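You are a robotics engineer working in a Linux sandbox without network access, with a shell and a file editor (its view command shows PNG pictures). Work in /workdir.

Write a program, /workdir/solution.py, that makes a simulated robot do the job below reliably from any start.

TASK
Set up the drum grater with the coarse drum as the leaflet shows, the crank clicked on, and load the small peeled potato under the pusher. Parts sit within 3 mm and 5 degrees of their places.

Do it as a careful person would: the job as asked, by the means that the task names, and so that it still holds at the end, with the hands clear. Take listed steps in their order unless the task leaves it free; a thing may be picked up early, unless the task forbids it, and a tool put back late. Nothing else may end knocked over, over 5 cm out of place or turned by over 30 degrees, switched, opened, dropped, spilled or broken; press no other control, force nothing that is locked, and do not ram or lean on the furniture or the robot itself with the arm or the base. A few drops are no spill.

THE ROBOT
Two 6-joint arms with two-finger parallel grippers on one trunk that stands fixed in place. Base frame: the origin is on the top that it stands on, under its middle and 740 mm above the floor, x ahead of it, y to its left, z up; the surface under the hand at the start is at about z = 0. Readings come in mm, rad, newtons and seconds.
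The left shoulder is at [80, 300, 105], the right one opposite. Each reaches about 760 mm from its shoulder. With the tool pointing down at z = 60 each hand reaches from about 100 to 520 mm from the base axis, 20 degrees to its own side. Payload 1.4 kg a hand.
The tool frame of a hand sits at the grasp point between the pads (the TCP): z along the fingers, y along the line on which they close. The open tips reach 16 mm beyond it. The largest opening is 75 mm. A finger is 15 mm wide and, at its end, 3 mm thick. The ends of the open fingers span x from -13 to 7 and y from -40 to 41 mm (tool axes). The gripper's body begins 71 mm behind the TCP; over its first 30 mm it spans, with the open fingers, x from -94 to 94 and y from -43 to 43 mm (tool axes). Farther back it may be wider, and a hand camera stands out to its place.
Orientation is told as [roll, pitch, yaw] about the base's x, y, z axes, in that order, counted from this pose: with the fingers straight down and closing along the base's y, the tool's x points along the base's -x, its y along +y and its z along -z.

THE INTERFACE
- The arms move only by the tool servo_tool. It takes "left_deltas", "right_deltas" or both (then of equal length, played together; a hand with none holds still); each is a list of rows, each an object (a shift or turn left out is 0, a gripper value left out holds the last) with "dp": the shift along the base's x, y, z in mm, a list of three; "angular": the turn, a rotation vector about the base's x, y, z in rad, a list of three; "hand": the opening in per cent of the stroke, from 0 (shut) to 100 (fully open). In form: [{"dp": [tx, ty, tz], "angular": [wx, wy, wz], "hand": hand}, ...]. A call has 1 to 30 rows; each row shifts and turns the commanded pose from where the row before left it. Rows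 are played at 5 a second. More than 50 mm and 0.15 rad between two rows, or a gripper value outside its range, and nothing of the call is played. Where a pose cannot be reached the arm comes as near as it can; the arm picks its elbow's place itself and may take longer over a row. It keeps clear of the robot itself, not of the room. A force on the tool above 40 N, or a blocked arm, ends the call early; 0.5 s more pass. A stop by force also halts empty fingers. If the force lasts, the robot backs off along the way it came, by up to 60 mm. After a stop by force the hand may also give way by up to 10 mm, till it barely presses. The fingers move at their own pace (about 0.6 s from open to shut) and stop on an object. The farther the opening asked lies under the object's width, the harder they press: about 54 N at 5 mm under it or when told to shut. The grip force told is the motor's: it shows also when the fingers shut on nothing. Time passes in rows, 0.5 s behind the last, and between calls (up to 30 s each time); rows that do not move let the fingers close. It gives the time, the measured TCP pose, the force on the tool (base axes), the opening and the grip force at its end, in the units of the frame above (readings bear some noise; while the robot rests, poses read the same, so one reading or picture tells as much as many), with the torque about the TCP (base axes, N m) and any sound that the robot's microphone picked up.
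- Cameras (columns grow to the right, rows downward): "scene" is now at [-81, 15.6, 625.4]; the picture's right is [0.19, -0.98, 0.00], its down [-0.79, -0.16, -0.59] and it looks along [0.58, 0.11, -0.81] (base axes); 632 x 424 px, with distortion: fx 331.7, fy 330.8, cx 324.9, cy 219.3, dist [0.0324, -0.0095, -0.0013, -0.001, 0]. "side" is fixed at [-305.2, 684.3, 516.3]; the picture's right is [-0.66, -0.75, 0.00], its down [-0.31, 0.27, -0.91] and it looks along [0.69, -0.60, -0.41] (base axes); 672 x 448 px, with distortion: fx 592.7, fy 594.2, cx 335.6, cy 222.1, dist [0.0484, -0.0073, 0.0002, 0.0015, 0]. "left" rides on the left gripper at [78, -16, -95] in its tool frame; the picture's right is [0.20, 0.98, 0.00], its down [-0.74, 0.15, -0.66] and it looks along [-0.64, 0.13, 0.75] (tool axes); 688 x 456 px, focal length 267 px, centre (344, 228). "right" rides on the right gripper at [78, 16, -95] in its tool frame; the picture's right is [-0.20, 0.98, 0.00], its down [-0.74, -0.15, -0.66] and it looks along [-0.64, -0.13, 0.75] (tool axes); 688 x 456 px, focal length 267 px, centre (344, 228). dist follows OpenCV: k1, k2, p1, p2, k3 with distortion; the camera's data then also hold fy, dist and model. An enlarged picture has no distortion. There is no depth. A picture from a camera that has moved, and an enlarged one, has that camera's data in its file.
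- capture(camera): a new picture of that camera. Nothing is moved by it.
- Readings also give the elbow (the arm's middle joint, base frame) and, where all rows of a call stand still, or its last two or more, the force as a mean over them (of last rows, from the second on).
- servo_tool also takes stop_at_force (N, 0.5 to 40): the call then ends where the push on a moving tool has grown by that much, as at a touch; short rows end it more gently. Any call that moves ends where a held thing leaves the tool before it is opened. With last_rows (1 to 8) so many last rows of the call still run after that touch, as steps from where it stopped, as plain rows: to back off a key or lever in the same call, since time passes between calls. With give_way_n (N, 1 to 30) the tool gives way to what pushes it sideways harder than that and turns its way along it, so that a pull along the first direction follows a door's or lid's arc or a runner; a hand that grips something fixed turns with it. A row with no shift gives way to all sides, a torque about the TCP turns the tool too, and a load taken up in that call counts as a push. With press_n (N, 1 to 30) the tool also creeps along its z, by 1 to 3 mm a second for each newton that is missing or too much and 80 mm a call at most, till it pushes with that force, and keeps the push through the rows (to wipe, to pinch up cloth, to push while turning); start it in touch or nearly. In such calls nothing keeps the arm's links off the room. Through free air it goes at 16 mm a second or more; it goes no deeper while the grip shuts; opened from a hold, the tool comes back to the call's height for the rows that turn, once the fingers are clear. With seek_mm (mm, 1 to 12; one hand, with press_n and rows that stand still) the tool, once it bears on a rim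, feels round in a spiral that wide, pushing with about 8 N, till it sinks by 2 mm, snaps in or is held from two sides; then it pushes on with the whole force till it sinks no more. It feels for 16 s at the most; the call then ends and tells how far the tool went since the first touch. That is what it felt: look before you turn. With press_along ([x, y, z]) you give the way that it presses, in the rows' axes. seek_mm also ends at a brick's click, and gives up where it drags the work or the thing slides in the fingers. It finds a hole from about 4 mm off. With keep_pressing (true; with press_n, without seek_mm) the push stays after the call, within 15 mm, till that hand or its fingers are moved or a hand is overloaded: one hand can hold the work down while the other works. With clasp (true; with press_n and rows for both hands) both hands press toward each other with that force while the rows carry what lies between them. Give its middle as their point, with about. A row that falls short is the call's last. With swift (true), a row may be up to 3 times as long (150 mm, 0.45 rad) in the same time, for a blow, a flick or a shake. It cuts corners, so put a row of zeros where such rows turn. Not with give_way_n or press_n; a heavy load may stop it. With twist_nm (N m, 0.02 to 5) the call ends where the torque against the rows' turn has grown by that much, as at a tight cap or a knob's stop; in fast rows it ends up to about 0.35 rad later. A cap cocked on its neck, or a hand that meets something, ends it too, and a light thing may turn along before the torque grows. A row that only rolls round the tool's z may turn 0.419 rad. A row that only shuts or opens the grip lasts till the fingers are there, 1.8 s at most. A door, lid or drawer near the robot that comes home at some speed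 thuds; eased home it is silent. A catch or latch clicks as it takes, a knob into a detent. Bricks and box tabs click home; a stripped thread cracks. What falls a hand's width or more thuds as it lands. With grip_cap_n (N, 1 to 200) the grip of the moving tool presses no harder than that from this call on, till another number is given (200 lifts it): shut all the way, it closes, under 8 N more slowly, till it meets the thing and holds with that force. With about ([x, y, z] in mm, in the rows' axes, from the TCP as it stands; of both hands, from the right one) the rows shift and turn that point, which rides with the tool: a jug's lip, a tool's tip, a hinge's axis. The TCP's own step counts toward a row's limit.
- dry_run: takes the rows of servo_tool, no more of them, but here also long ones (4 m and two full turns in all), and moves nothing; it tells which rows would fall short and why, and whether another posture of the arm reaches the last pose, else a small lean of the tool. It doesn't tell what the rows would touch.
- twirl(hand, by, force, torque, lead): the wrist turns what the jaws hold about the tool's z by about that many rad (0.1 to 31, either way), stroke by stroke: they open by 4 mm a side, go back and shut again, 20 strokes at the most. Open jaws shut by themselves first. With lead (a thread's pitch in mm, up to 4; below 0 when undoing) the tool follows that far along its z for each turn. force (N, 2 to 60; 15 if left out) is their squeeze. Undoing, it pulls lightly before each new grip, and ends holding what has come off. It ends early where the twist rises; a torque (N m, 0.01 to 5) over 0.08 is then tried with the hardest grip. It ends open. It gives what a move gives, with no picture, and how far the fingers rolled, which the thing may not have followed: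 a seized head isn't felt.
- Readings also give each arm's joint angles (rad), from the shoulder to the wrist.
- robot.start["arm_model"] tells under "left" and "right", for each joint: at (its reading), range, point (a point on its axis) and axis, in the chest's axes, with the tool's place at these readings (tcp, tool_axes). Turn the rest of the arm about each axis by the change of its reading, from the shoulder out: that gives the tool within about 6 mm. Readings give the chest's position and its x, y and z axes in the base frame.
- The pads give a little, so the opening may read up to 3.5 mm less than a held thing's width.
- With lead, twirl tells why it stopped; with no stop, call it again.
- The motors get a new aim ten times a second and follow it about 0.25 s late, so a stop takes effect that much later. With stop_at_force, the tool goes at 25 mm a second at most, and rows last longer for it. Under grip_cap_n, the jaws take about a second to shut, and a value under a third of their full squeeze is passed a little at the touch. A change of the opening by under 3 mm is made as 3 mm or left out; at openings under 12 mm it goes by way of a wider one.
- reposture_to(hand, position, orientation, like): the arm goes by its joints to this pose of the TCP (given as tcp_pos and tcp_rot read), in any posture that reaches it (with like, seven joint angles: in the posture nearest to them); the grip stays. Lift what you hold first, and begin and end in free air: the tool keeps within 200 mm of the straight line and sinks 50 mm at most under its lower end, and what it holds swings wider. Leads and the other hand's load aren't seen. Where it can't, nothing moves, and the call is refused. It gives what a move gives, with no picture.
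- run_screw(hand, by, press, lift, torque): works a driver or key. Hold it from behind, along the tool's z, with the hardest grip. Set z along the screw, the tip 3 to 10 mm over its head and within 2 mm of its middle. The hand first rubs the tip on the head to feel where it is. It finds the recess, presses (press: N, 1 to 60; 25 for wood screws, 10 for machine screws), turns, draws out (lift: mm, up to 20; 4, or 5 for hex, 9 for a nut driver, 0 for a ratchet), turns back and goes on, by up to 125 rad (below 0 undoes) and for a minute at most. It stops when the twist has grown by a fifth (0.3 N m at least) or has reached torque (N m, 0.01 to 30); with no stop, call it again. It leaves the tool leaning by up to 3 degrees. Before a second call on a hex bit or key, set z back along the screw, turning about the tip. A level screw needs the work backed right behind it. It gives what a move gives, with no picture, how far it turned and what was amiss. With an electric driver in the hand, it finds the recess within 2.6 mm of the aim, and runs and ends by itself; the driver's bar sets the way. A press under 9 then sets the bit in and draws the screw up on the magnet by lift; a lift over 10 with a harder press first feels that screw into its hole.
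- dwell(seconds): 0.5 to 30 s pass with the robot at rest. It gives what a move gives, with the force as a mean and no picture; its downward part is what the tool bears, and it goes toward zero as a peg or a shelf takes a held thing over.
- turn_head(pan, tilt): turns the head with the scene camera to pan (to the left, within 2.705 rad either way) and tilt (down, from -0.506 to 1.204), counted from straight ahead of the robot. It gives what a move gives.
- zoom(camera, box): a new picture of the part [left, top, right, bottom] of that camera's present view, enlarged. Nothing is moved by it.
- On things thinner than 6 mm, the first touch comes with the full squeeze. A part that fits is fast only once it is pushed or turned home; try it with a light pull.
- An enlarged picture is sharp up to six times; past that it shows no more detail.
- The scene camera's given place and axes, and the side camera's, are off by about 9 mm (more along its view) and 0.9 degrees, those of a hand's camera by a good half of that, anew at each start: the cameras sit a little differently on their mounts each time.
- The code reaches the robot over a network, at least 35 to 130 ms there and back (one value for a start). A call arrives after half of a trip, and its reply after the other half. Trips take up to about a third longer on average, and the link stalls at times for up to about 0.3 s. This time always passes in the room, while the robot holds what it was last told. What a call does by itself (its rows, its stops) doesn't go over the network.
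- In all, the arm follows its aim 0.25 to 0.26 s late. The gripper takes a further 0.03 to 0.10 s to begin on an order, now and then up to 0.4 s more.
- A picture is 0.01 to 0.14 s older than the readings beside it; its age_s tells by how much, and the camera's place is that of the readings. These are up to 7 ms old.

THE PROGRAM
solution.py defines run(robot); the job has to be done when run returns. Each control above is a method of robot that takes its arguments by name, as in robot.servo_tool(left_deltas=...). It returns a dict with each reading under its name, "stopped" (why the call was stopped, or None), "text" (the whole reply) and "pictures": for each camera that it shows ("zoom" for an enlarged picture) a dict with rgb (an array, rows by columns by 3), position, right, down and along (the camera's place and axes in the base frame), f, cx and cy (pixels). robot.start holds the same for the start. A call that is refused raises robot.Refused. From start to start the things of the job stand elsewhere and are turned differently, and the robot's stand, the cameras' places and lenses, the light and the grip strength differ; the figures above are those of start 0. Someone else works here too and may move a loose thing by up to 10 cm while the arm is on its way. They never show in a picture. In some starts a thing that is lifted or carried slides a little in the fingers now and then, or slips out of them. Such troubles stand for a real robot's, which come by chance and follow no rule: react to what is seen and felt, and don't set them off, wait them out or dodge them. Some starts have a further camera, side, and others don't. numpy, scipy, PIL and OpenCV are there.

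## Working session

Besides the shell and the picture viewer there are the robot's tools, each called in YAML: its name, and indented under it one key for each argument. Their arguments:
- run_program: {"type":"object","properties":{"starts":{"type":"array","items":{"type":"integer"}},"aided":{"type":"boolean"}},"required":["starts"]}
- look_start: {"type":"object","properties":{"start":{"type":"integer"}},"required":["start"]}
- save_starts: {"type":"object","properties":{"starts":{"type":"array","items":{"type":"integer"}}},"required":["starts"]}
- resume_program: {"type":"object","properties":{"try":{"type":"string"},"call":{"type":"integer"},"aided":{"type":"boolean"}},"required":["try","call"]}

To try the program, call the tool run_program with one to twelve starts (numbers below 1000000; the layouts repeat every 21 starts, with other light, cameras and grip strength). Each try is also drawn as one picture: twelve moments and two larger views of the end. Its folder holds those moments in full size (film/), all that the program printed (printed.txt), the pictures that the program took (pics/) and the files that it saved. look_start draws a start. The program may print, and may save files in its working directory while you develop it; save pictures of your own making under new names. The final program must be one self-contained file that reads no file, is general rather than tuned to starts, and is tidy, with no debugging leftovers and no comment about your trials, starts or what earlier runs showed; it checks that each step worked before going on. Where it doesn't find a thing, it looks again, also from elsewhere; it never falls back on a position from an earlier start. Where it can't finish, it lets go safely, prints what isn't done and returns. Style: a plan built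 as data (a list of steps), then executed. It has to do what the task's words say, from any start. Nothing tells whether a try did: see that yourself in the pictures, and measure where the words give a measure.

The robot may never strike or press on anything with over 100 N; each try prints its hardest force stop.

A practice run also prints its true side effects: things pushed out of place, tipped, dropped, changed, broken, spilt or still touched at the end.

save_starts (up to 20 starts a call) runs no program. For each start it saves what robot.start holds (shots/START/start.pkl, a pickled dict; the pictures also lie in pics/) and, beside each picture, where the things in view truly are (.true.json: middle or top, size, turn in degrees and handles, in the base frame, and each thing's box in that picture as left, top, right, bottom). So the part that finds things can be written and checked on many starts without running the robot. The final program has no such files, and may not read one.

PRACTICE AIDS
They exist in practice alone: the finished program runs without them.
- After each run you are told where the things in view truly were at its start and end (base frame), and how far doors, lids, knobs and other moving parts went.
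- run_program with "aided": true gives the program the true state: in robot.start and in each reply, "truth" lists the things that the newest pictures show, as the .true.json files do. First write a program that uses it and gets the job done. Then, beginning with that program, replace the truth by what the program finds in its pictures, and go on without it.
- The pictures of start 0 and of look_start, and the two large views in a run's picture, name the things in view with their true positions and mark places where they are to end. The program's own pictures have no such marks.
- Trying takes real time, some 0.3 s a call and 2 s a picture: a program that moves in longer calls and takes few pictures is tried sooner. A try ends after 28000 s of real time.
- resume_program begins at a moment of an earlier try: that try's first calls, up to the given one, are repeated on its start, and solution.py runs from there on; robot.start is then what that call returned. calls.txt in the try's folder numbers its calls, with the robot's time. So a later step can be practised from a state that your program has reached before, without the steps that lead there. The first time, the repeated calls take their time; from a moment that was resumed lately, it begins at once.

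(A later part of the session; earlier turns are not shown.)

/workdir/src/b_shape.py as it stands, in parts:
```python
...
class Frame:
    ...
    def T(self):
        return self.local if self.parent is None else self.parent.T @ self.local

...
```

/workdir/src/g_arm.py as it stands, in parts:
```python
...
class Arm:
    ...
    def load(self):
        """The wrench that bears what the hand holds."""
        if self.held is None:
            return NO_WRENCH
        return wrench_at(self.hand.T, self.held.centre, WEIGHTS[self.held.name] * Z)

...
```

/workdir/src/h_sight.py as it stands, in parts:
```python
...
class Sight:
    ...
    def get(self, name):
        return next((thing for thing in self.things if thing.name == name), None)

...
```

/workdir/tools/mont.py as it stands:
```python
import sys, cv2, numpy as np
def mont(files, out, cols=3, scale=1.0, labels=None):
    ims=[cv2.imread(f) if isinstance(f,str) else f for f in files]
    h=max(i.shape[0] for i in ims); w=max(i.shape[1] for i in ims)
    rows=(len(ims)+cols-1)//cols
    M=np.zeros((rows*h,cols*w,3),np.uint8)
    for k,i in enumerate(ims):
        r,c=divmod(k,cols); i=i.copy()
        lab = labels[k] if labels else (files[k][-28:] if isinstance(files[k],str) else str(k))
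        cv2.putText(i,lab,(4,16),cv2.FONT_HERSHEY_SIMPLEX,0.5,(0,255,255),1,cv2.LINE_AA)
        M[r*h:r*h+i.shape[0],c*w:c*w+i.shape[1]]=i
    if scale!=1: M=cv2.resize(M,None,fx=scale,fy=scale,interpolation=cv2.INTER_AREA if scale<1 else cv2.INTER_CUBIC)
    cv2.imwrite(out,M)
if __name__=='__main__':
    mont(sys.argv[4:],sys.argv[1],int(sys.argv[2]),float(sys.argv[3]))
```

```bash
cd /workdir/tools; for s in 2 4 8; do echo == $s; grep -n "survey\|TROUBLE\|CRASH\|heard\|hopper" ../runs/028_start$s/log.txt | sed 's/missing \[\] //; s/ fin\[[^]]*\]//; s/\[[-0-9]*,[-0-9]*,[-0-9]*\]//g' | cut -c1-170; done
```

```text
== 2
2:  [24 14s 86r] survey 1 bas hou bow dru pus pot cra pin
15:  [84 120s 214r] survey 7 bas hou bow dru pus pot cra pin
41:  [152 192s 316r] survey 18 bas hou bow<0.0 1.0> dru pus pot cra pin
68:  [243 310s 476r] survey 29 bas hou<-0.4 0.6> bow<0.0 1.1> dru pus pot cra pin
76:    [260 345s 507r] TROUBLE a move ended early: right hand out of reach, approached as far as the arm can: row 5 (row 5: the arm would meet the robot's body; short by 
79:  [277 365s 530r] survey 32 bas hou<-0.3 0.6> bow<0.0 1.1> dru pus pot cra pin
97:    [330 460s 675r] survey 38 bas hou<-0.3 0.6> bow<0.0 1.1> dru pus pot cra pin
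120:  [413 589s 856r] survey 47 bas hou<-0.4 0.8> bow<0.0 1.1> dru pus pot cra pin<19.8 1.3>
135:  [477 669s 959r] survey 53 bas hou<0.1 0.4> bow<0.0 1.1> dru pus pot cra pin<0.4 2.8>
159:  [563 792s 1154r] survey 62 bas hou<-0.4 0.2> bow<0.0 1.2> dru<11.8 0.5> pus pot cra pin<0.8 2.5>
172:  [612 852s 1234r] survey 67 bas hou<-0.1 0.5> bow<0.0 1.2> dru<-0.1 0.2> pus pot cra pin<0.6 2.5>
200:    . off 0.4 0.4 38.9/0/0/5 35.8/0/1/5 32.8/0/0/3 31.2/0/0/7 27.0/0/1/3 21.3/0/4/4 18.7/0/5/4 17.9/1/5/6 17.7/2/5/5 17.6/3/8/6 17.2/4/7/8 16.9/5/9/9 16.6/7/10/11 <<6
204:  [717 986s 1473r] survey 79 bas hou<0.2 0.4> bow<0.0 1.2> dru<0.4 0.6> pus pot pin<0.8 2.3> cra<-0.9 4.8>
222:  [774 1053s 1580r] survey 87 bas hou<-0.1 0.6> bow<0.0 1.1> dru<0.2 0.5> pus pot pin<0.7 2.6> cra<-0.9 1.2>
243:  . boa89 boa79 bas62 fin73 pus79 hou90 bow76 dru84 hopper 0.19 pin75 cra65
244:  [839 1130s 1685r] survey 95 bas hou<-0.2 0.6> bow<0.0 1.1> dru<0.6 0.4> pus pot<-0.0 1.8> pin<0.8 2.4> cra<-0.9 1.1>
268:  [921 1241s 1832r] survey 104 bas hou<0.3 0.3> bow<0.0 1.1> dru<0.2 0.5> pus<-2.5 1.2> pot<-0.0 1.8> pin<0.8 2.3> cra<-1.0 1.5>
== 4
2:  [24 14s 85r] survey 1 bas hou bow dru pus pot cra pin
15:  [83 119s 200r] survey 7 bas hou bow dru pus pot cra pin
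38:  [141 191s 307r] survey 16 bas hou bow<0.0 1.1> dru pus pot cra pin
57:    [195 268s 415r] survey 23 bas bow<0.0 1.1> dru pus pot cra pin hou
83:  [289 394s 575r] survey 34 bas bow<0.0 1.1> dru pus pot cra pin hou<-0.4 0.8>
118:  [407 567s 819r] survey 48 bas dru pus pot cra pin<20.7 1.7> hou<-0.1 0.5> bow<0.0 1.0>
131:  [452 631s 894r] survey 53 bas dru pus pot cra pin<1.3 2.4> hou<-0.3 0.5> bow<0.0 1.0>
169:  [595 788s 1171r] survey 69 bas dru<11.4 0.7> pus pot cra pin<1.1 2.9> hou<-0.7 0.3> bow<0.0 0.7>
182:  [643 850s 1250r] survey 74 bas dru<0.1 0.2> pus pot cra pin<1.1 2.7> hou<-0.7 0.1> bow<0.0 0.7>
210:    . off 0.2 0.9 38.5/0/1/6 36.1/0/1/5 33.4/0/-1/5 30.5/0/2/4 28.6/0/0/4 22.7/0/2/4 19.8/0/4/4 19.3/1/4/5 19.2/2/4/5 19.0/3/6/7 18.2/4/7/8 17.2/5/9/9 16.7/7/8/9 16.4
214:  [746 981s 1483r] survey 86 bas dru<-0.5 2.7> pus pot pin<1.3 2.7> hou<0.1 0.6> bow<0.0 0.7> cra<-0.3 6.0>
232:  [794 1036s 1572r] survey 94 bas pus pot pin<1.0 2.7> hou<-0.7 0.2> bow<0.0 0.6> cra<-0.6 0.1> dru<0.8 0.6>
255:  . boa83 boa86 bas62 fin66 pus64 hou87 bow66 hopper 0.03 pin83 cra71 dru89 hopper 0.03
256:  [864 1113s 1678r] survey 103 missing ['potato'] bas pus pin<1.4 2.5> hou<-0.9 0.2> bow<0.0 0.7> cra<-0.4 4.6> dru<0.6 0.7>
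257:  . boa84 boa87 bas60 fin66 pus63 hou85 bow66 pin82 cra74 dru91 hopper 0.03
258:  [878 1125s 1696r] survey 104 missing ['potato'] bas pus pin<1.4 2.8> hou<-0.7 0.2> bow<0.0 0.7> cra<-0.4 4.5> dru<0.6 0.8>
275:  . boa78 boa86 bas59 fin66 pus65 hou87 bow65 pin78 cra72 dru90 hopper 0.04
276:  [933 1193s 1791r] survey 112 missing ['potato'] bas pus pin<1.0 3.0> hou<-1.1 0.4> bow<0.0 0.7> cra<-0.1 2.6> dru<0.6 0.7>
277:  . boa85 boa87 bas62 fin67 pus64 hou83 bow66 pin81 cra72 dru91 hopper 0.04
278:  [947 1204s 1808r] survey 113 missing ['potato'] bas pus pin<1.2 2.9> hou<-1.3 0.3> bow<0.0 0.7> cra<-0.3 2.7> dru<1.0 0.9>
280:  [951 1216s 1816r] TROUBLE the potato is not to be seen
282:  . boa84 boa86 bas61 fin66 pus65 hou88 bow66 pin82 cra71 dru90 hopper 0.04
283:  [961 1216s 1825r] survey 114 missing ['potato'] bas pus pin<1.4 2.8> hou<-1.2 0.3> bow<0.0 0.7> cra<-0.4 2.4> dru<1.0 0.9>
284:  . boa85 boa87 bas61 fin67 pus64 hou84 bow66 pin81 cra72 dru90 hopper 0.04
285:  [975 1227s 1842r] survey 115 missing ['potato'] bas pus pin<1.4 2.9> hou<-1.3 0.3> bow<0.0 0.6> cra<-0.4 2.5> dru<1.0 0.9>
287:  [979 1238s 1849r] TROUBLE the potato is not to be seen
289:  . boa84 boa86 bas62 fin66 pus64 hou86 bow66 pin81 cra71 dru90 hopper 0.04
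290:  [989 1238s 1859r] survey 116 missing ['potato'] bas pus pin<1.4 2.7> hou<-1.4 0.3> bow<0.0 0.7> cra<-0.3 2.5> dru<1.1 0.9>
291:  . boa84 boa87 bas60 fin66 pus63 hou85 bow66 pin81 cra73 dru90 hopper 0.04
292:  [1003 1249s 1876r] survey 117 missing ['potato'] bas pus pin<1.5 2.8> hou<-1.3 0.3> bow<0.0 0.6> cra<-0.2 2.5> dru<1.0 0.9>
294:  [1007 1261s 1885r] TROUBLE the potato is not to be seen
296:  . boa84 boa86 bas60 fin66 pus64 hou87 bow66 pin82 cra70 dru90 hopper 0.04
297:  [1017 1261s 1894r] survey 118 missing ['potato'] bas pus pin<1.5 2.7> hou<-1.3 0.2> bow<0.0 0.8> cra<-0.4 2.4> dru<1.0 1.0>
298:  . boa85 boa87 bas62 fin66 pus64 hou85 bow66 pin81 cra72 dru91 hopper 0.04
299:  [1031 1272s 1910r] survey 119 missing ['potato'] bas pus pin<1.5 2.9> hou<-1.2 0.2> bow<0.0 0.6> cra<-0.3 2.5> dru<1.0 0.9>
301:  [1035 1284s 1919r] TROUBLE the potato is not to be seen
303:  . boa83 boa86 bas60 fin65 pus64 hou86 bow66 pin81 cra71 dru90 hopper 0.04
304:  [1045 1284s 1928r] survey 120 missing ['potato'] bas pus pin<1.5 2.7> hou<-1.3 0.3> bow<0.0 0.7> cra<-0.3 2.5> dru<1.1 0.9>
305:  . boa85 boa87 bas61 fin67 pus65 hou85 bow66 pin81 cra74 dru90 hopper 0.04
306:  [1059 1295s 1945r] survey 121 missing ['potato'] bas pus pin<1.5 2.8> hou<-1.3 0.2> bow<0.0 0.6> cra<-0.4 2.4> dru<1.0 1.0>
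308:  [1063 1306s 1953r] TROUBLE the potato is not to be seen
310:  . boa84 boa86 bas59 fin66 pus64 hou86 bow67 pin82 cra70 dru90 hopper 0.04
311:  [1073 1306s 1962r] survey 122 missing ['potato'] bas pus pin<1.4 2.6> hou<-1.4 0.4> bow<0.0 0.7> cra<-0.4 2.5> dru<1.1 1.0>
312:  . boa85 boa87 bas60 fin67 pus64 hou84 bow66 pin82 cra73 dru91 hopper 0.04
313:  [1087 1318s 1977r] survey 123 missing ['potato'] bas pus pin<1.4 2.8> hou<-1.3 0.3> bow<0.0 0.7> cra<-0.3 2.6> dru<1.0 1.0>
== 8
2:  [24 15s 99r] survey 1 bas hou bow dru pus pot cra pin
29:  [102 125s 230r] survey 13 bas hou bow<0.0 1.4> dru pus pot cra pin
68:  [228 296s 501r] survey 30 bas hou<-0.3 0.9> bow<0.0 1.7> dru pus pot cra pin
135:  [492 601s 975r] survey 60 bas hou<0.1 0.4> bow<0.0 1.7> dru pus pot cra pin<19.0 0.7>
150:  [555 680s 1070r] survey 66 bas hou<0.2 0.4> bow<0.0 1.6> dru pus pot cra pin<0.7 2.7>
176:  [652 805s 1273r] survey 76 bas hou<0.4 0.7> bow<0.0 1.7> dru<12.0 0.8> pus pot cra pin<0.6 2.5>
189:  [699 865s 1347r] survey 81 bas hou<-0.5 1.1> bow<0.0 1.6> dru<0.4 0.8> pus pot cra pin<0.8 2.7>
194:    [704 879s 1364r] TROUBLE the crank is not where it was
197:  [719 889s 1384r] survey 83 bas hou<0.1 0.7> bow<0.0 1.6> dru<0.3 1.1> pus pot pin<0.8 2.4> cra
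223:    . off 0.2 0.5 39.7/0/0/5 36.9/0/-0/4 33.5/0/0/4 28.7/0/1/4 22.3/0/3/3 19.0/0/4/4 18.8/1/4/5 18.6/2/5/7 17.8/3/5/7 16.6/3/7/7 16.0/4/7/8 15.9/5/9/9 15.3/7/13/13 14
227:  [823 1018s 1614r] survey 94 bas hou<0.6 0.5> bow<0.0 1.7> dru<0.1 1.1> pus pot pin<0.7 2.6> cra<-0.9 2.2>
249:  . boa90 boa74 bas69 fin68 pus70 hou81 bow73 dru59 hopper 0.11 pin84 cra72
250:  [892 1105s 1725r] survey 103 bas hou<0.4 0.3> bow<0.0 1.7> dru<0.6 1.5> pus pot<-0.0 0.7> pin<0.8 2.4> cra<-0.9 1.1>
282:  [1016 1252s 1935r] survey 116 bas hou<0.1 0.5> bow<0.0 1.7> dru<0.4 0.9> pus<1.2 2.4> pot<-0.0 0.7> pin<0.8 2.3> cra<-0.7 0.9>
```

```bash
cd /workdir; python - <<'E'
import json,glob
for s in sorted(glob.glob('shots/*'),key=lambda x:int(x.split('/')[1])):
    f=glob.glob(s+'/pics/*scene.true.json')
    if not f: continue
    d=json.load(open(f[0]))
    L=d if isinstance(d,list) else d.get('things',d)
    for t in L:
        if 'potato' in t['name'] and 'pusher' not in t['name']: print(s,{k:v for k,v in t.items() if k not in('name','box')})
E
ls runs/028_start4/v10[0-4]*
```

```text
shots/0 {'centre': [190.0, 336.0, 20.0], 'size': [46.0, 42.0, 41.0], 'yaw': 83.0, 'tilt': 140, 'foot_top_z': [-10.0, 51.0]}
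shots/1 {'centre': [173.0, 69.0, 23.0], 'size': [46.0, 42.0, 41.0], 'yaw': -172.0, 'tilt': 19, 'foot_top_z': [-4.0, 50.0]}
shots/2 {'centre': [196.0, 344.0, 31.0], 'size': [46.0, 42.0, 41.0], 'yaw': -70.0, 'tilt': 0, 'foot_top_z': [10.0, 51.0]}
shots/4 {'centre': [279.0, 340.0, 31.0], 'size': [46.0, 42.0, 41.0], 'yaw': -69.0, 'tilt': 0, 'foot_top_z': [10.0, 51.0]}
shots/5 {'centre': [201.0, 166.0, 31.0], 'size': [46.0, 42.0, 41.0], 'yaw': 178.0, 'tilt': 0, 'foot_top_z': [10.0, 51.0]}
shots/6 {'centre': [163.0, 200.0, 21.0], 'size': [46.0, 42.0, 41.0], 'yaw': 114.0, 'tilt': 76, 'foot_top_z': [-5.0, 46.0]}
shots/8 {'centre': [171.0, 210.0, 20.0], 'size': [46.0, 42.0, 41.0], 'yaw': 20.0, 'tilt': 104, 'foot_top_z': [-5.0, 46.0]}
shots/9 {'centre': [296.0, 344.0, 31.0], 'size': [46.0, 42.0, 41.0], 'yaw': -70.0, 'tilt': 0, 'foot_top_z': [10.0, 51.0]}
shots/10 {'centre': [220.0, 276.0, 21.0], 'size': [46.0, 42.0, 41.0], 'yaw': -175.0, 'tilt': 0, 'foot_top_z': [0.0, 41.0]}
shots/11 {'centre': [224.0, 283.0, 22.0], 'size': [46.0, 42.0, 41.0], 'yaw': -80.0, 'tilt': 11, 'foot_top_z': [-2.0, 46.0]}
shots/12 {'centre': [224.0, 163.0, 31.0], 'size': [46.0, 42.0, 41.0], 'yaw': 126.0, 'tilt': 0, 'foot_top_z': [10.0, 51.0]}
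shots/13 {'centre': [222.0, 329.0, 21.0], 'size': [46.0, 42.0, 41.0], 'yaw': -122.0, 'tilt': 7, 'foot_top_z': [-2.0, 44.0]}
shots/14 {'centre': [312.0, 331.0, 31.0], 'size': [46.0, 42.0, 41.0], 'yaw': 126.0, 'tilt': 0, 'foot_top_z': [10.0, 51.0]}
shots/15 {'centre': [140.0, 76.0, 20.0], 'size': [46.0, 42.0, 41.0], 'yaw': -95.0, 'tilt': 105, 'foot_top_z': [-7.0, 48.0]}
shots/16 {'centre': [221.0, 182.0, 31.0], 'size': [46.0, 42.0, 41.0], 'yaw': 32.0, 'tilt': 0, 'foot_top_z': [10.0, 51.0]}
shots/17 {'centre': [260.0, 344.0, 31.0], 'size': [46.0, 42.0, 41.0], 'yaw': 137.0, 'tilt': 0, 'foot_top_z': [10.0, 51.0]}
shots/18 {'centre': [88.0, 157.0, 20.0], 'size': [46.0, 42.0, 41.0], 'yaw': -108.0, 'tilt': 105, 'foot_top_z': [-7.0, 48.0]}
shots/19 {'centre': [271.0, 342.0, 31.0], 'size': [46.0, 42.0, 41.0], 'yaw': -69.0, 'tilt': 0, 'foot_top_z': [10.0, 51.0]}
shots/20 {'centre': [169.0, 160.0, 21.0], 'size': [46.0, 42.0, 41.0], 'yaw': -109.0, 'tilt': 5, 'foot_top_z': [-1.0, 44.0]}
shots/21 {'centre': [190.0, 336.0, 20.0], 'size': [46.0, 42.0, 41.0], 'yaw': 83.0, 'tilt': 140, 'foot_top_z': [-10.0, 51.0]}
shots/22 {'centre': [173.0, 69.0, 23.0], 'size': [46.0, 42.0, 41.0], 'yaw': -172.0, 'tilt': 19, 'foot_top_z': [-4.0, 50.0]}
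shots/23 {'centre': [196.0, 344.0, 31.0], 'size': [46.0, 42.0, 41.0], 'yaw': -70.0, 'tilt': 0, 'foot_top_z': [10.0, 51.0]}
shots/24 {'centre': [232.0, 169.0, 31.0], 'size': [46.0, 42.0, 41.0], 'yaw': 48.0, 'tilt': 0, 'foot_top_z': [10.0, 51.0]}
shots/25 {'centre': [279.0, 340.0, 31.0], 'size': [46.0, 42.0, 41.0], 'yaw': -69.0, 'tilt': 0, 'foot_top_z': [10.0, 51.0]}
shots/26 {'centre': [201.0, 166.0, 31.0], 'size': [46.0, 42.0, 41.0], 'yaw': 178.0, 'tilt': 0, 'foot_top_z': [10.0, 51.0]}
shots/27 {'centre': [163.0, 200.0, 21.0], 'size': [46.0, 42.0, 41.0], 'yaw': 114.0, 'tilt': 76, 'foot_top_z': [-5.0, 46.0]}
shots/28 {'centre': [193.0, 194.0, 31.0], 'size': [46.0, 42.0, 41.0], 'yaw': -108.0, 'tilt': 0, 'foot_top_z': [10.0, 51.0]}
shots/29 {'centre': [171.0, 210.0, 20.0], 'size': [46.0, 42.0, 41.0], 'yaw': 20.0, 'tilt': 104, 'foot_top_z': [-5.0, 46.0]}
shots/30 {'centre': [296.0, 344.0, 31.0], 'size': [46.0, 42.0, 41.0], 'yaw': -70.0, 'tilt': 0, 'foot_top_z': [10.0, 51.0]}
shots/31 {'centre': [220.0, 276.0, 21.0], 'size': [46.0, 42.0, 41.0], 'yaw': -175.0, 'tilt': 0, 'foot_top_z': [0.0, 41.0]}
shots/32 {'centre': [224.0, 283.0, 22.0], 'size': [46.0, 42.0, 41.0], 'yaw': -80.0, 'tilt': 11, 'foot_top_z': [-2.0, 46.0]}
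shots/33 {'centre': [224.0, 163.0, 31.0], 'size': [46.0, 42.0, 41.0], 'yaw': 126.0, 'tilt': 0, 'foot_top_z': [10.0, 51.0]}
shots/34 {'centre': [222.0, 329.0, 21.0], 'size': [46.0, 42.0, 41.0], 'yaw': -122.0, 'tilt': 7, 'foot_top_z': [-2.0, 44.0]}
shots/35 {'centre': [312.0, 331.0, 31.0], 'size': [46.0, 42.0, 41.0], 'yaw': 126.0, 'tilt': 0, 'foot_top_z': [10.0, 51.0]}
shots/36 {'centre': [140.0, 76.0, 20.0], 'size': [46.0, 42.0, 41.0], 'yaw': -95.0, 'tilt': 105, 'foot_top_z': [-7.0, 48.0]}
shots/37 {'centre': [221.0, 182.0, 31.0], 'size': [46.0, 42.0, 41.0], 'yaw': 32.0, 'tilt': 0, 'foot_top_z': [10.0, 51.0]}
shots/38 {'centre': [260.0, 344.0, 31.0], 'size': [46.0, 42.0, 41.0], 'yaw': 137.0, 'tilt': 0, 'foot_top_z': [10.0, 51.0]}
shots/39 {'centre': [88.0, 157.0, 20.0], 'size': [46.0, 42.0, 41.0], 'yaw': -108.0, 'tilt': 105, 'foot_top_z': [-7.0, 48.0]}
runs/028_start4/v100_left.jpg
runs/028_start4/v100_scene.jpg
runs/028_start4/v101_left.jpg
runs/028_start4/v101_scene.jpg
runs/028_start4/v102_left.jpg
runs/028_start4/v102_scene.jpg
runs/028_start4/v103_survey.jpg
runs/028_start4/v104_survey.jpg
```

```bash
cd /workdir/tools; cat lib.py | head -30; python - <<'E'
import pickle,numpy as np
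for run,ns in (('028_start1',range(116,121)),('028_start2',range(100,105)),('028_start8',range(111,117))):
    for n in ns:
        st=pickle.load(open('../runs/%s/state%03d.pkl'%(run,n),'rb'))
        d={a:(T,p) for a,T,p in st['things']}
        c=lambda T,z:np.round(T[:3,3]+z*T[:3,2],1)
        print(run,n,'pusher',c(d['pusher'][0],37),d['pusher'][1],'housing',c(d['housing'][0],78),'base',c(d['base'][0],52))
E
sed -n 274,297p ../runs/028_start1/log.txt | cut -c1-200
```

```text
import sys,os,time
sys.path.insert(0,'/workdir/tools')
def source(*mods):
    return '\n\n'.join(open(f'/workdir/src/{n}.py').read() for n in mods)
def use(g,*mods):
    for n in mods: exec(compile(open(f'/workdir/src/{n}.py').read(),f'/workdir/src/{n}.py','exec'),g)
SURVEYS=['013_start%d'%k for k in (0,1,2,24,4,5,6,28,8,9,10,11)]+['014_start%d'%k for k in (12,15,16,17)]
028_start1 116 pusher [ 240.  -175.5  292.2] right hand housing [ 240.4 -170.4  158. ] base [ 241.5 -125.5   52. ]
028_start1 117 pusher [ 240.  -171.1  283. ] right hand housing [ 240.4 -170.4  158. ] base [ 241.3 -125.5   52. ]
028_start1 118 pusher [ 240.7 -170.1  279.7] right hand housing [ 240.3 -170.3  158.2] base [ 241.1 -125.4   52. ]
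028_start1 119 pusher [ 238.9 -169.2  250.4] housing housing [ 240.1 -170.3  158.4] base [ 241.1 -125.4   52. ]
028_start1 120 pusher [ 240.7 -170.2  247.5] housing housing [ 240.3 -170.4  158.1] base [ 241.9 -125.6   52. ]
028_start2 100 pusher [243.  -22.2 291.1] right hand housing [245.8 -21.7 158. ] base [245.3  23.3  52. ]
028_start2 101 pusher [246.1 -21.8 282.4] right hand housing [245.7 -21.7 158.3] base [245.3  23.3  52. ]
028_start2 102 pusher [246.7 -20.9 280.7] right hand housing [245.6 -21.7 158.5] base [245.3  23.3  52. ]
028_start2 103 pusher [244.1 -20.5 246.3] housing housing [245.6 -21.7 158.4] base [245.3  23.2  52. ]
028_start2 104 pusher [245.1 -20.6 244.4] housing housing [245.6 -21.6 158.3] base [245.2  23.4  52. ]
028_start8 111 pusher [ 255.  -182.5  283.8] right hand housing [ 254.5 -183.5  157.6] base [ 251.1 -138.4   52. ]
028_start8 112 pusher [ 254.3 -183.3  282.8] right hand housing [ 254.3 -183.4  157.8] base [ 251.1 -138.3   52. ]
028_start8 113 pusher [ 253.1 -184.3  279.2] right hand housing [ 254.5 -183.4  157.6] base [ 251.2 -138.4   52. ]
028_start8 114 pusher [ 254.2 -183.7  277.4] right hand housing [ 254.6 -183.5  157.4] base [ 251.3 -138.4   52. ]
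028_start8 115 pusher [ 255.8 -181.7  248.3] housing housing [ 254.6 -183.5  157.4] base [ 251.3 -138.5   52. ]
028_start8 116 pusher [ 256.2 -181.8  247.9] housing housing [ 254.1 -183.3  158.1] base [ 250.5 -138.1   52. ]
[921 1132s 1687r] fit pusher
  . [1.8 1.9 5.6 5.6]
  [921 1132s 1691r] pick right pusher grip([ 0.  0. 69.] w29 back48)
    [927 1147s 1705r] look 112 s:boa83,pus57 r:boa84,pus72 | pus 2.9/0.9
    . (1.9) (1.5) (1.4) (1.1) (0.9) (0.7)
    [935 1153s 1712r] look 113 s:boa81,pus58 r:boa85,pus69 | pus 1.2/0.3
    . (3.2 F2) (4.2 F1) (2.0 F0) (2.3 F1) (0.8) (0.7) (1.0)
    [944 1161s 1719r] look 114 s:boa82,pus60 r:boa89,pus60 | pus 0.8/0.7
    . opening 29.1
    [948 1166s 1727r] look 115 s:pus65 r:pus66 | pus 1.5/0.7
  . seat 6.3
  [948 1166s 1727r] insert right
    . watch 0.64 of 105
    [957 1188s 1755r] look 116 s:boa66,hou72,dru63,bow82,pus66,cra70,pin79 l:hou84,dru87,pus68 r:pus59 | pus 0.4/0.7 hou 6.9/2.6
    . (2.0) (1.3) (0.7) (0.7) (0.5)
    [965 1194s 1765r] look 117 s:boa66,hou69,dru60,bow82,pus67,cra70,pin81 l:hou83,dru85,pus66 r:pus62 | pus 0.1/0.2 hou 0.5/0.1
    . off 0.8 0.3 (1.8) (0.9) (1.0) (1.1) (1.6) (0.9) (0.7)
    [974 1200s 1774r] look 118 s:boa65,hou71,dru59,bow81,pus68,cra69,pin80 l:hou81,dru84,pus64 r:pus62 | pus 0.0/0.1 hou 0.6/0.2
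    . off 0.1 0.8 28.0/0/1 24.7/0/0 20.9/0/1 18.8/0/1 16.2/0/1 10.2/0/-1 5.1/0/1 1.9/0/0 left -0.0
  [983 1209s 1791r] let_go right housing
  [989 1214s 1801r] look 119 s:hou71,dru67,bow80,pus56,cra69,pin79 l:hou83,dru84,pus68 r:hou82,pus59 | pus 7.0/2.4 hou 5.3/0.2
[989 1214s 1801r] take_stock
  . boa83 boa78 bas69 fin61 hou73 bow66 dru59 pus54 pin77 cra70
  [1005 1242s 1834r] survey 120 missing [] bas[242,-126,52] fin[360,67,38] hou<0.1 0.5> bow<0.0 1.8> dru<0.6 1.5> pus<0.9 0.4> pot<0.0 0.5> pin<0.8 2.6> cra<-0.7 3.4>
```

```bash
cd /workdir/tools; python mont.py ../view/a.png 2 1 ../runs/028_start1/v119_scene.jpg ../runs/028_start1/v119_right.jpg ../runs/028_start4/v102_scene.jpg ../runs/028_start4/v102_left.jpg 2>&1 | tail -1; ls ../runs/028_start1/v119*
```

```text
../runs/028_start1/v119_left.jpg
../runs/028_start1/v119_right.jpg
../runs/028_start1/v119_scene.jpg
```

```bash
cd /workdir; ls view | head -80; ls runs/001* runs/002* runs/003* 2>/dev/null | head -60
```

```text
a.png
b.png
m.png
o1.txt
o2.txt
s_start0.png
s_start1.png
s_start10.png
s_start11.png
s_start12.png
s_start15.png
s_start16.png
s_start17.png
s_start2.png
s_start24.png
s_start28.png
s_start4.png
s_start5.png
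s_start6.png
s_start8.png
s_start9.png
self.pkl
sets.pkl
src_ctx6
src_ctx7
things_0.pkl
things_1.pkl
things_10.pkl
things_11.pkl
things_12.pkl
things_15.pkl
things_16.pkl
things_17.pkl
things_2.pkl
things_24.pkl
things_28.pkl
things_4.pkl
things_5.pkl
things_6.pkl
things_8.pkl
things_9.pkl
runs/003_start1:
calls.txt
film
film.png
pics
printed.txt
solution.py
```

```bash
cd /workdir; ls runs | head -30 | tr '\n' ' '; ls runs/003_start1/pics runs/004*/pics 2>/dev/null | head -40; cat runs/003_start1/solution.py | head -40
```

```text
003_start1 004_start1 005_start1 006_start0 007_start0 007_start10 007_start6 007_start8 008_start1 009_start11 009_start17 009_start24 010_start0 011_start0 012_start0 013_start0 013_start1 013_start10 013_start11 013_start2 013_start24 013_start28 013_start4 013_start5 013_start6 013_start8 013_start9 014_start12 014_start15 014_start16 runs/003_start1/pics:
000_left.json
000_left.png
000_right.json
000_right.png
000_scene.json
000_scene.png
000_side.json
000_side.png
003_scene.json
003_scene.png

runs/004_start1/pics:
000_left.json
000_left.png
000_right.json
000_right.png
000_scene.json
000_scene.png
000_side.json
000_side.png
003_scene.json
003_scene.png
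import numpy as np
def run(robot):
    print([m for m in dir(robot) if not m.startswith('_')])
    r=robot.servo_tool(left_deltas=[{"dp":[-8,22,12]}]*10, right_deltas=[{"dp":[-8,-12,12]}]*10)
    print(r['text']); print(r.keys(), r['pictures'].keys())
    r=robot.turn_head(pan=0.2,tilt=0.7)
    print(r['text']); print(r.keys(), r['pictures'].keys())
    r=robot.capture(camera='scene')
    print(r['text'])
    p=r['pictures']['scene']
    def proj(X):
        d=np.array(X)-p['position']
        return p['cx']+p['f']*d@p['right']/(d@p['along']), p['cy']+p['f']*d@p['down']/(d@p['along'])
    T={t['name']:t for t in r['truth']} if isinstance(r['truth'],list) else {t['name']:t for t in r['truth']['things']}
    b=T['drum grater leaflet']['box']
    print(b)
    r=robot.zoom(camera='scene',box=b)
    print(r['text'])
    w=(b[2]-b[0]);h=b[3]-b[1]
    for j in range(2):
        for i in range(2):
            bb=[b[0]+i*w*0.45,b[1]+j*h*0.45,b[0]+(i*0.45+0.55)*w,b[1]+(j*0.45+0.55)*h]
            r=robot.zoom(camera='scene',box=[int(x) for x in bb])
            print(r['text'])
    for n in ['drum grater base','grater housing','locking pin','coarse grating drum','potato pusher','grater crank','small steel bowl']:
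        b=T[n]['box']; c=[(b[0]+b[2])/2,(b[1]+b[3])/2]
        r=robot.zoom(camera='scene',box=[int(c[0]-52),int(c[1]-36),int(c[0]+53),int(c[1]+35)])
        print(n,r['text'])
```

```bash
cd /workdir; ls runs/004_start1/pics runs/005_start1/pics runs/006_start0/pics | grep png | tr '\n' ' '; cat runs/005_start1/solution.py | head -30
```

```text
000_left.png 000_right.png 000_scene.png 000_side.png 003_scene.png 000_left.png 000_right.png 000_scene.png 000_side.png 003_scene.png 004_zoom.png 005_zoom.png 006_zoom.png 007_zoom.png 008_zoom.png 009_zoom.png 010_zoom.png 011_zoom.png 012_zoom.png 000_left.png 000_right.png 000_scene.png 000_side.png import numpy as np
def run(robot):
    T={t['name']:t for t in robot.start['truth']}
    r=robot.servo_tool(left_deltas=[{"dp":[-18,22,3]}]*10)
    r=robot.turn_head(pan=0.2,tilt=0.7)
    r=robot.capture(camera='scene')
    p=r['pictures']['scene']
    def proj(X):
        d=np.array(X)-p['position']
        return p['cx']+p['f']*d@p['right']/(d@p['along']), p['cy']+p['f']*d@p['down']/(d@p['along'])
    c=proj([549,140,133])
    b=[int(c[0]-90),int(c[1]-60),int(c[0]+90),int(c[1]+75)]
    print(b)
    r=robot.zoom(camera='scene',box=b)
    print(r['text'])
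    w=(b[2]-b[0]);h=b[3]-b[1]
    for j in range(2):
        for i in range(2):
            bb=[b[0]+i*w*0.45,b[1]+j*h*0.45,b[0]+(i*0.45+0.55)*w,b[1]+(j*0.45+0.55)*h]
            r=robot.zoom(camera='scene',box=[int(x) for x in bb])
            print(r['text'])
    for n in ['drum grater base','grater housing','locking pin','coarse grating drum','potato pusher','grater crank','small steel bowl']:
        c=proj(T[n]['centre'])
        r=robot.zoom(camera='scene',box=[int(c[0]-52),int(c[1]-36),int(c[0]+53),int(c[1]+35)])
        print(n,r['text'])
```

```bash
cd /workdir/tools; python mont.py ../view/a.png 2 1 ../runs/005_start1/pics/005_zoom.png ../runs/005_start1/pics/006_zoom.png ../runs/005_start1/pics/007_zoom.png ../runs/005_start1/pics/008_zoom.png
```

```text
(no output)
```

View /workdir/view/a.png

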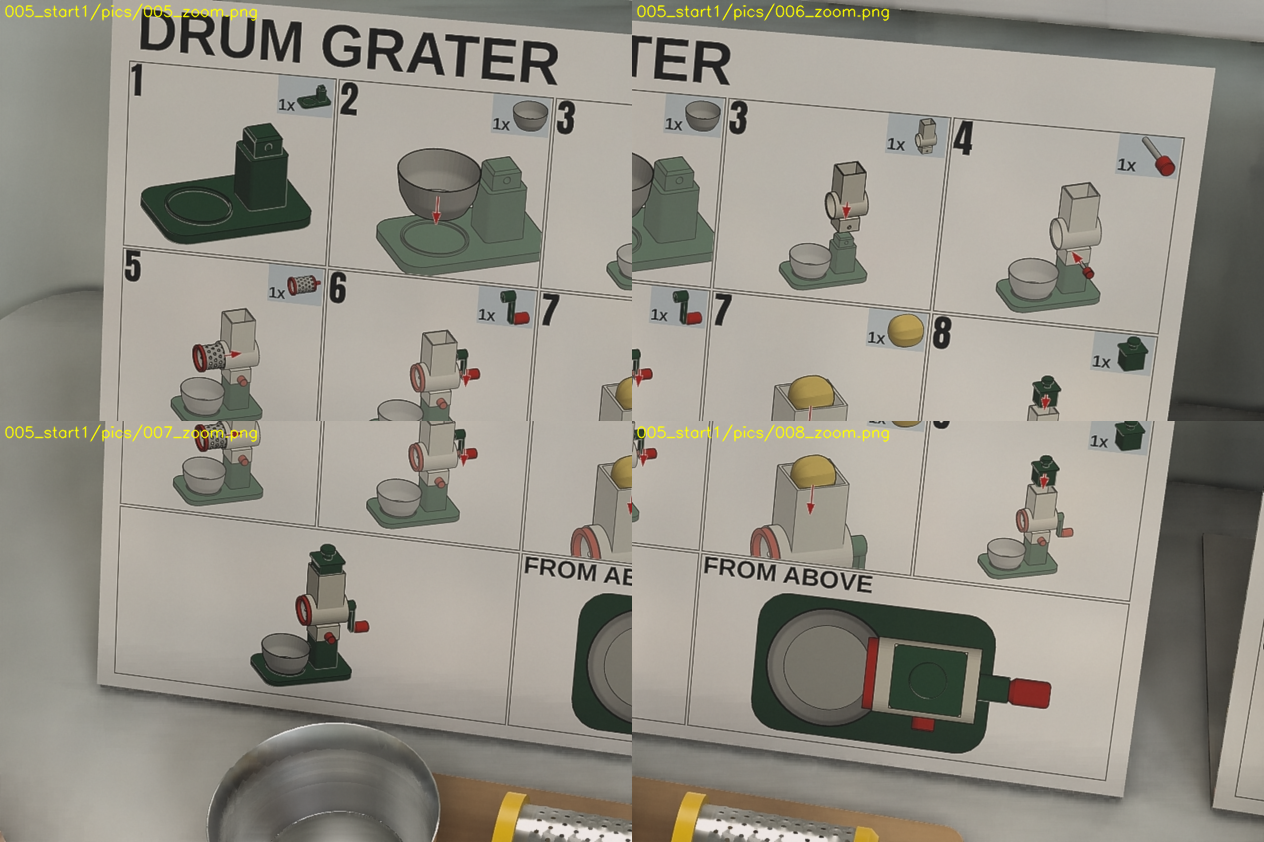

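```bash
cd /workdir/tools; python - <<'E'
import cv2
a=cv2.imread('../runs/028_start4/v103_survey.jpg'); print(a.shape)
b=cv2.imread('../runs/028_start4/v102_left.jpg')
c=cv2.resize(a[230:686,600:1288],(688,456))
cv2.imwrite('../view/a.png',cv2.hconcat([b,c]))
E
```

```text
(1272, 1896, 3)
```

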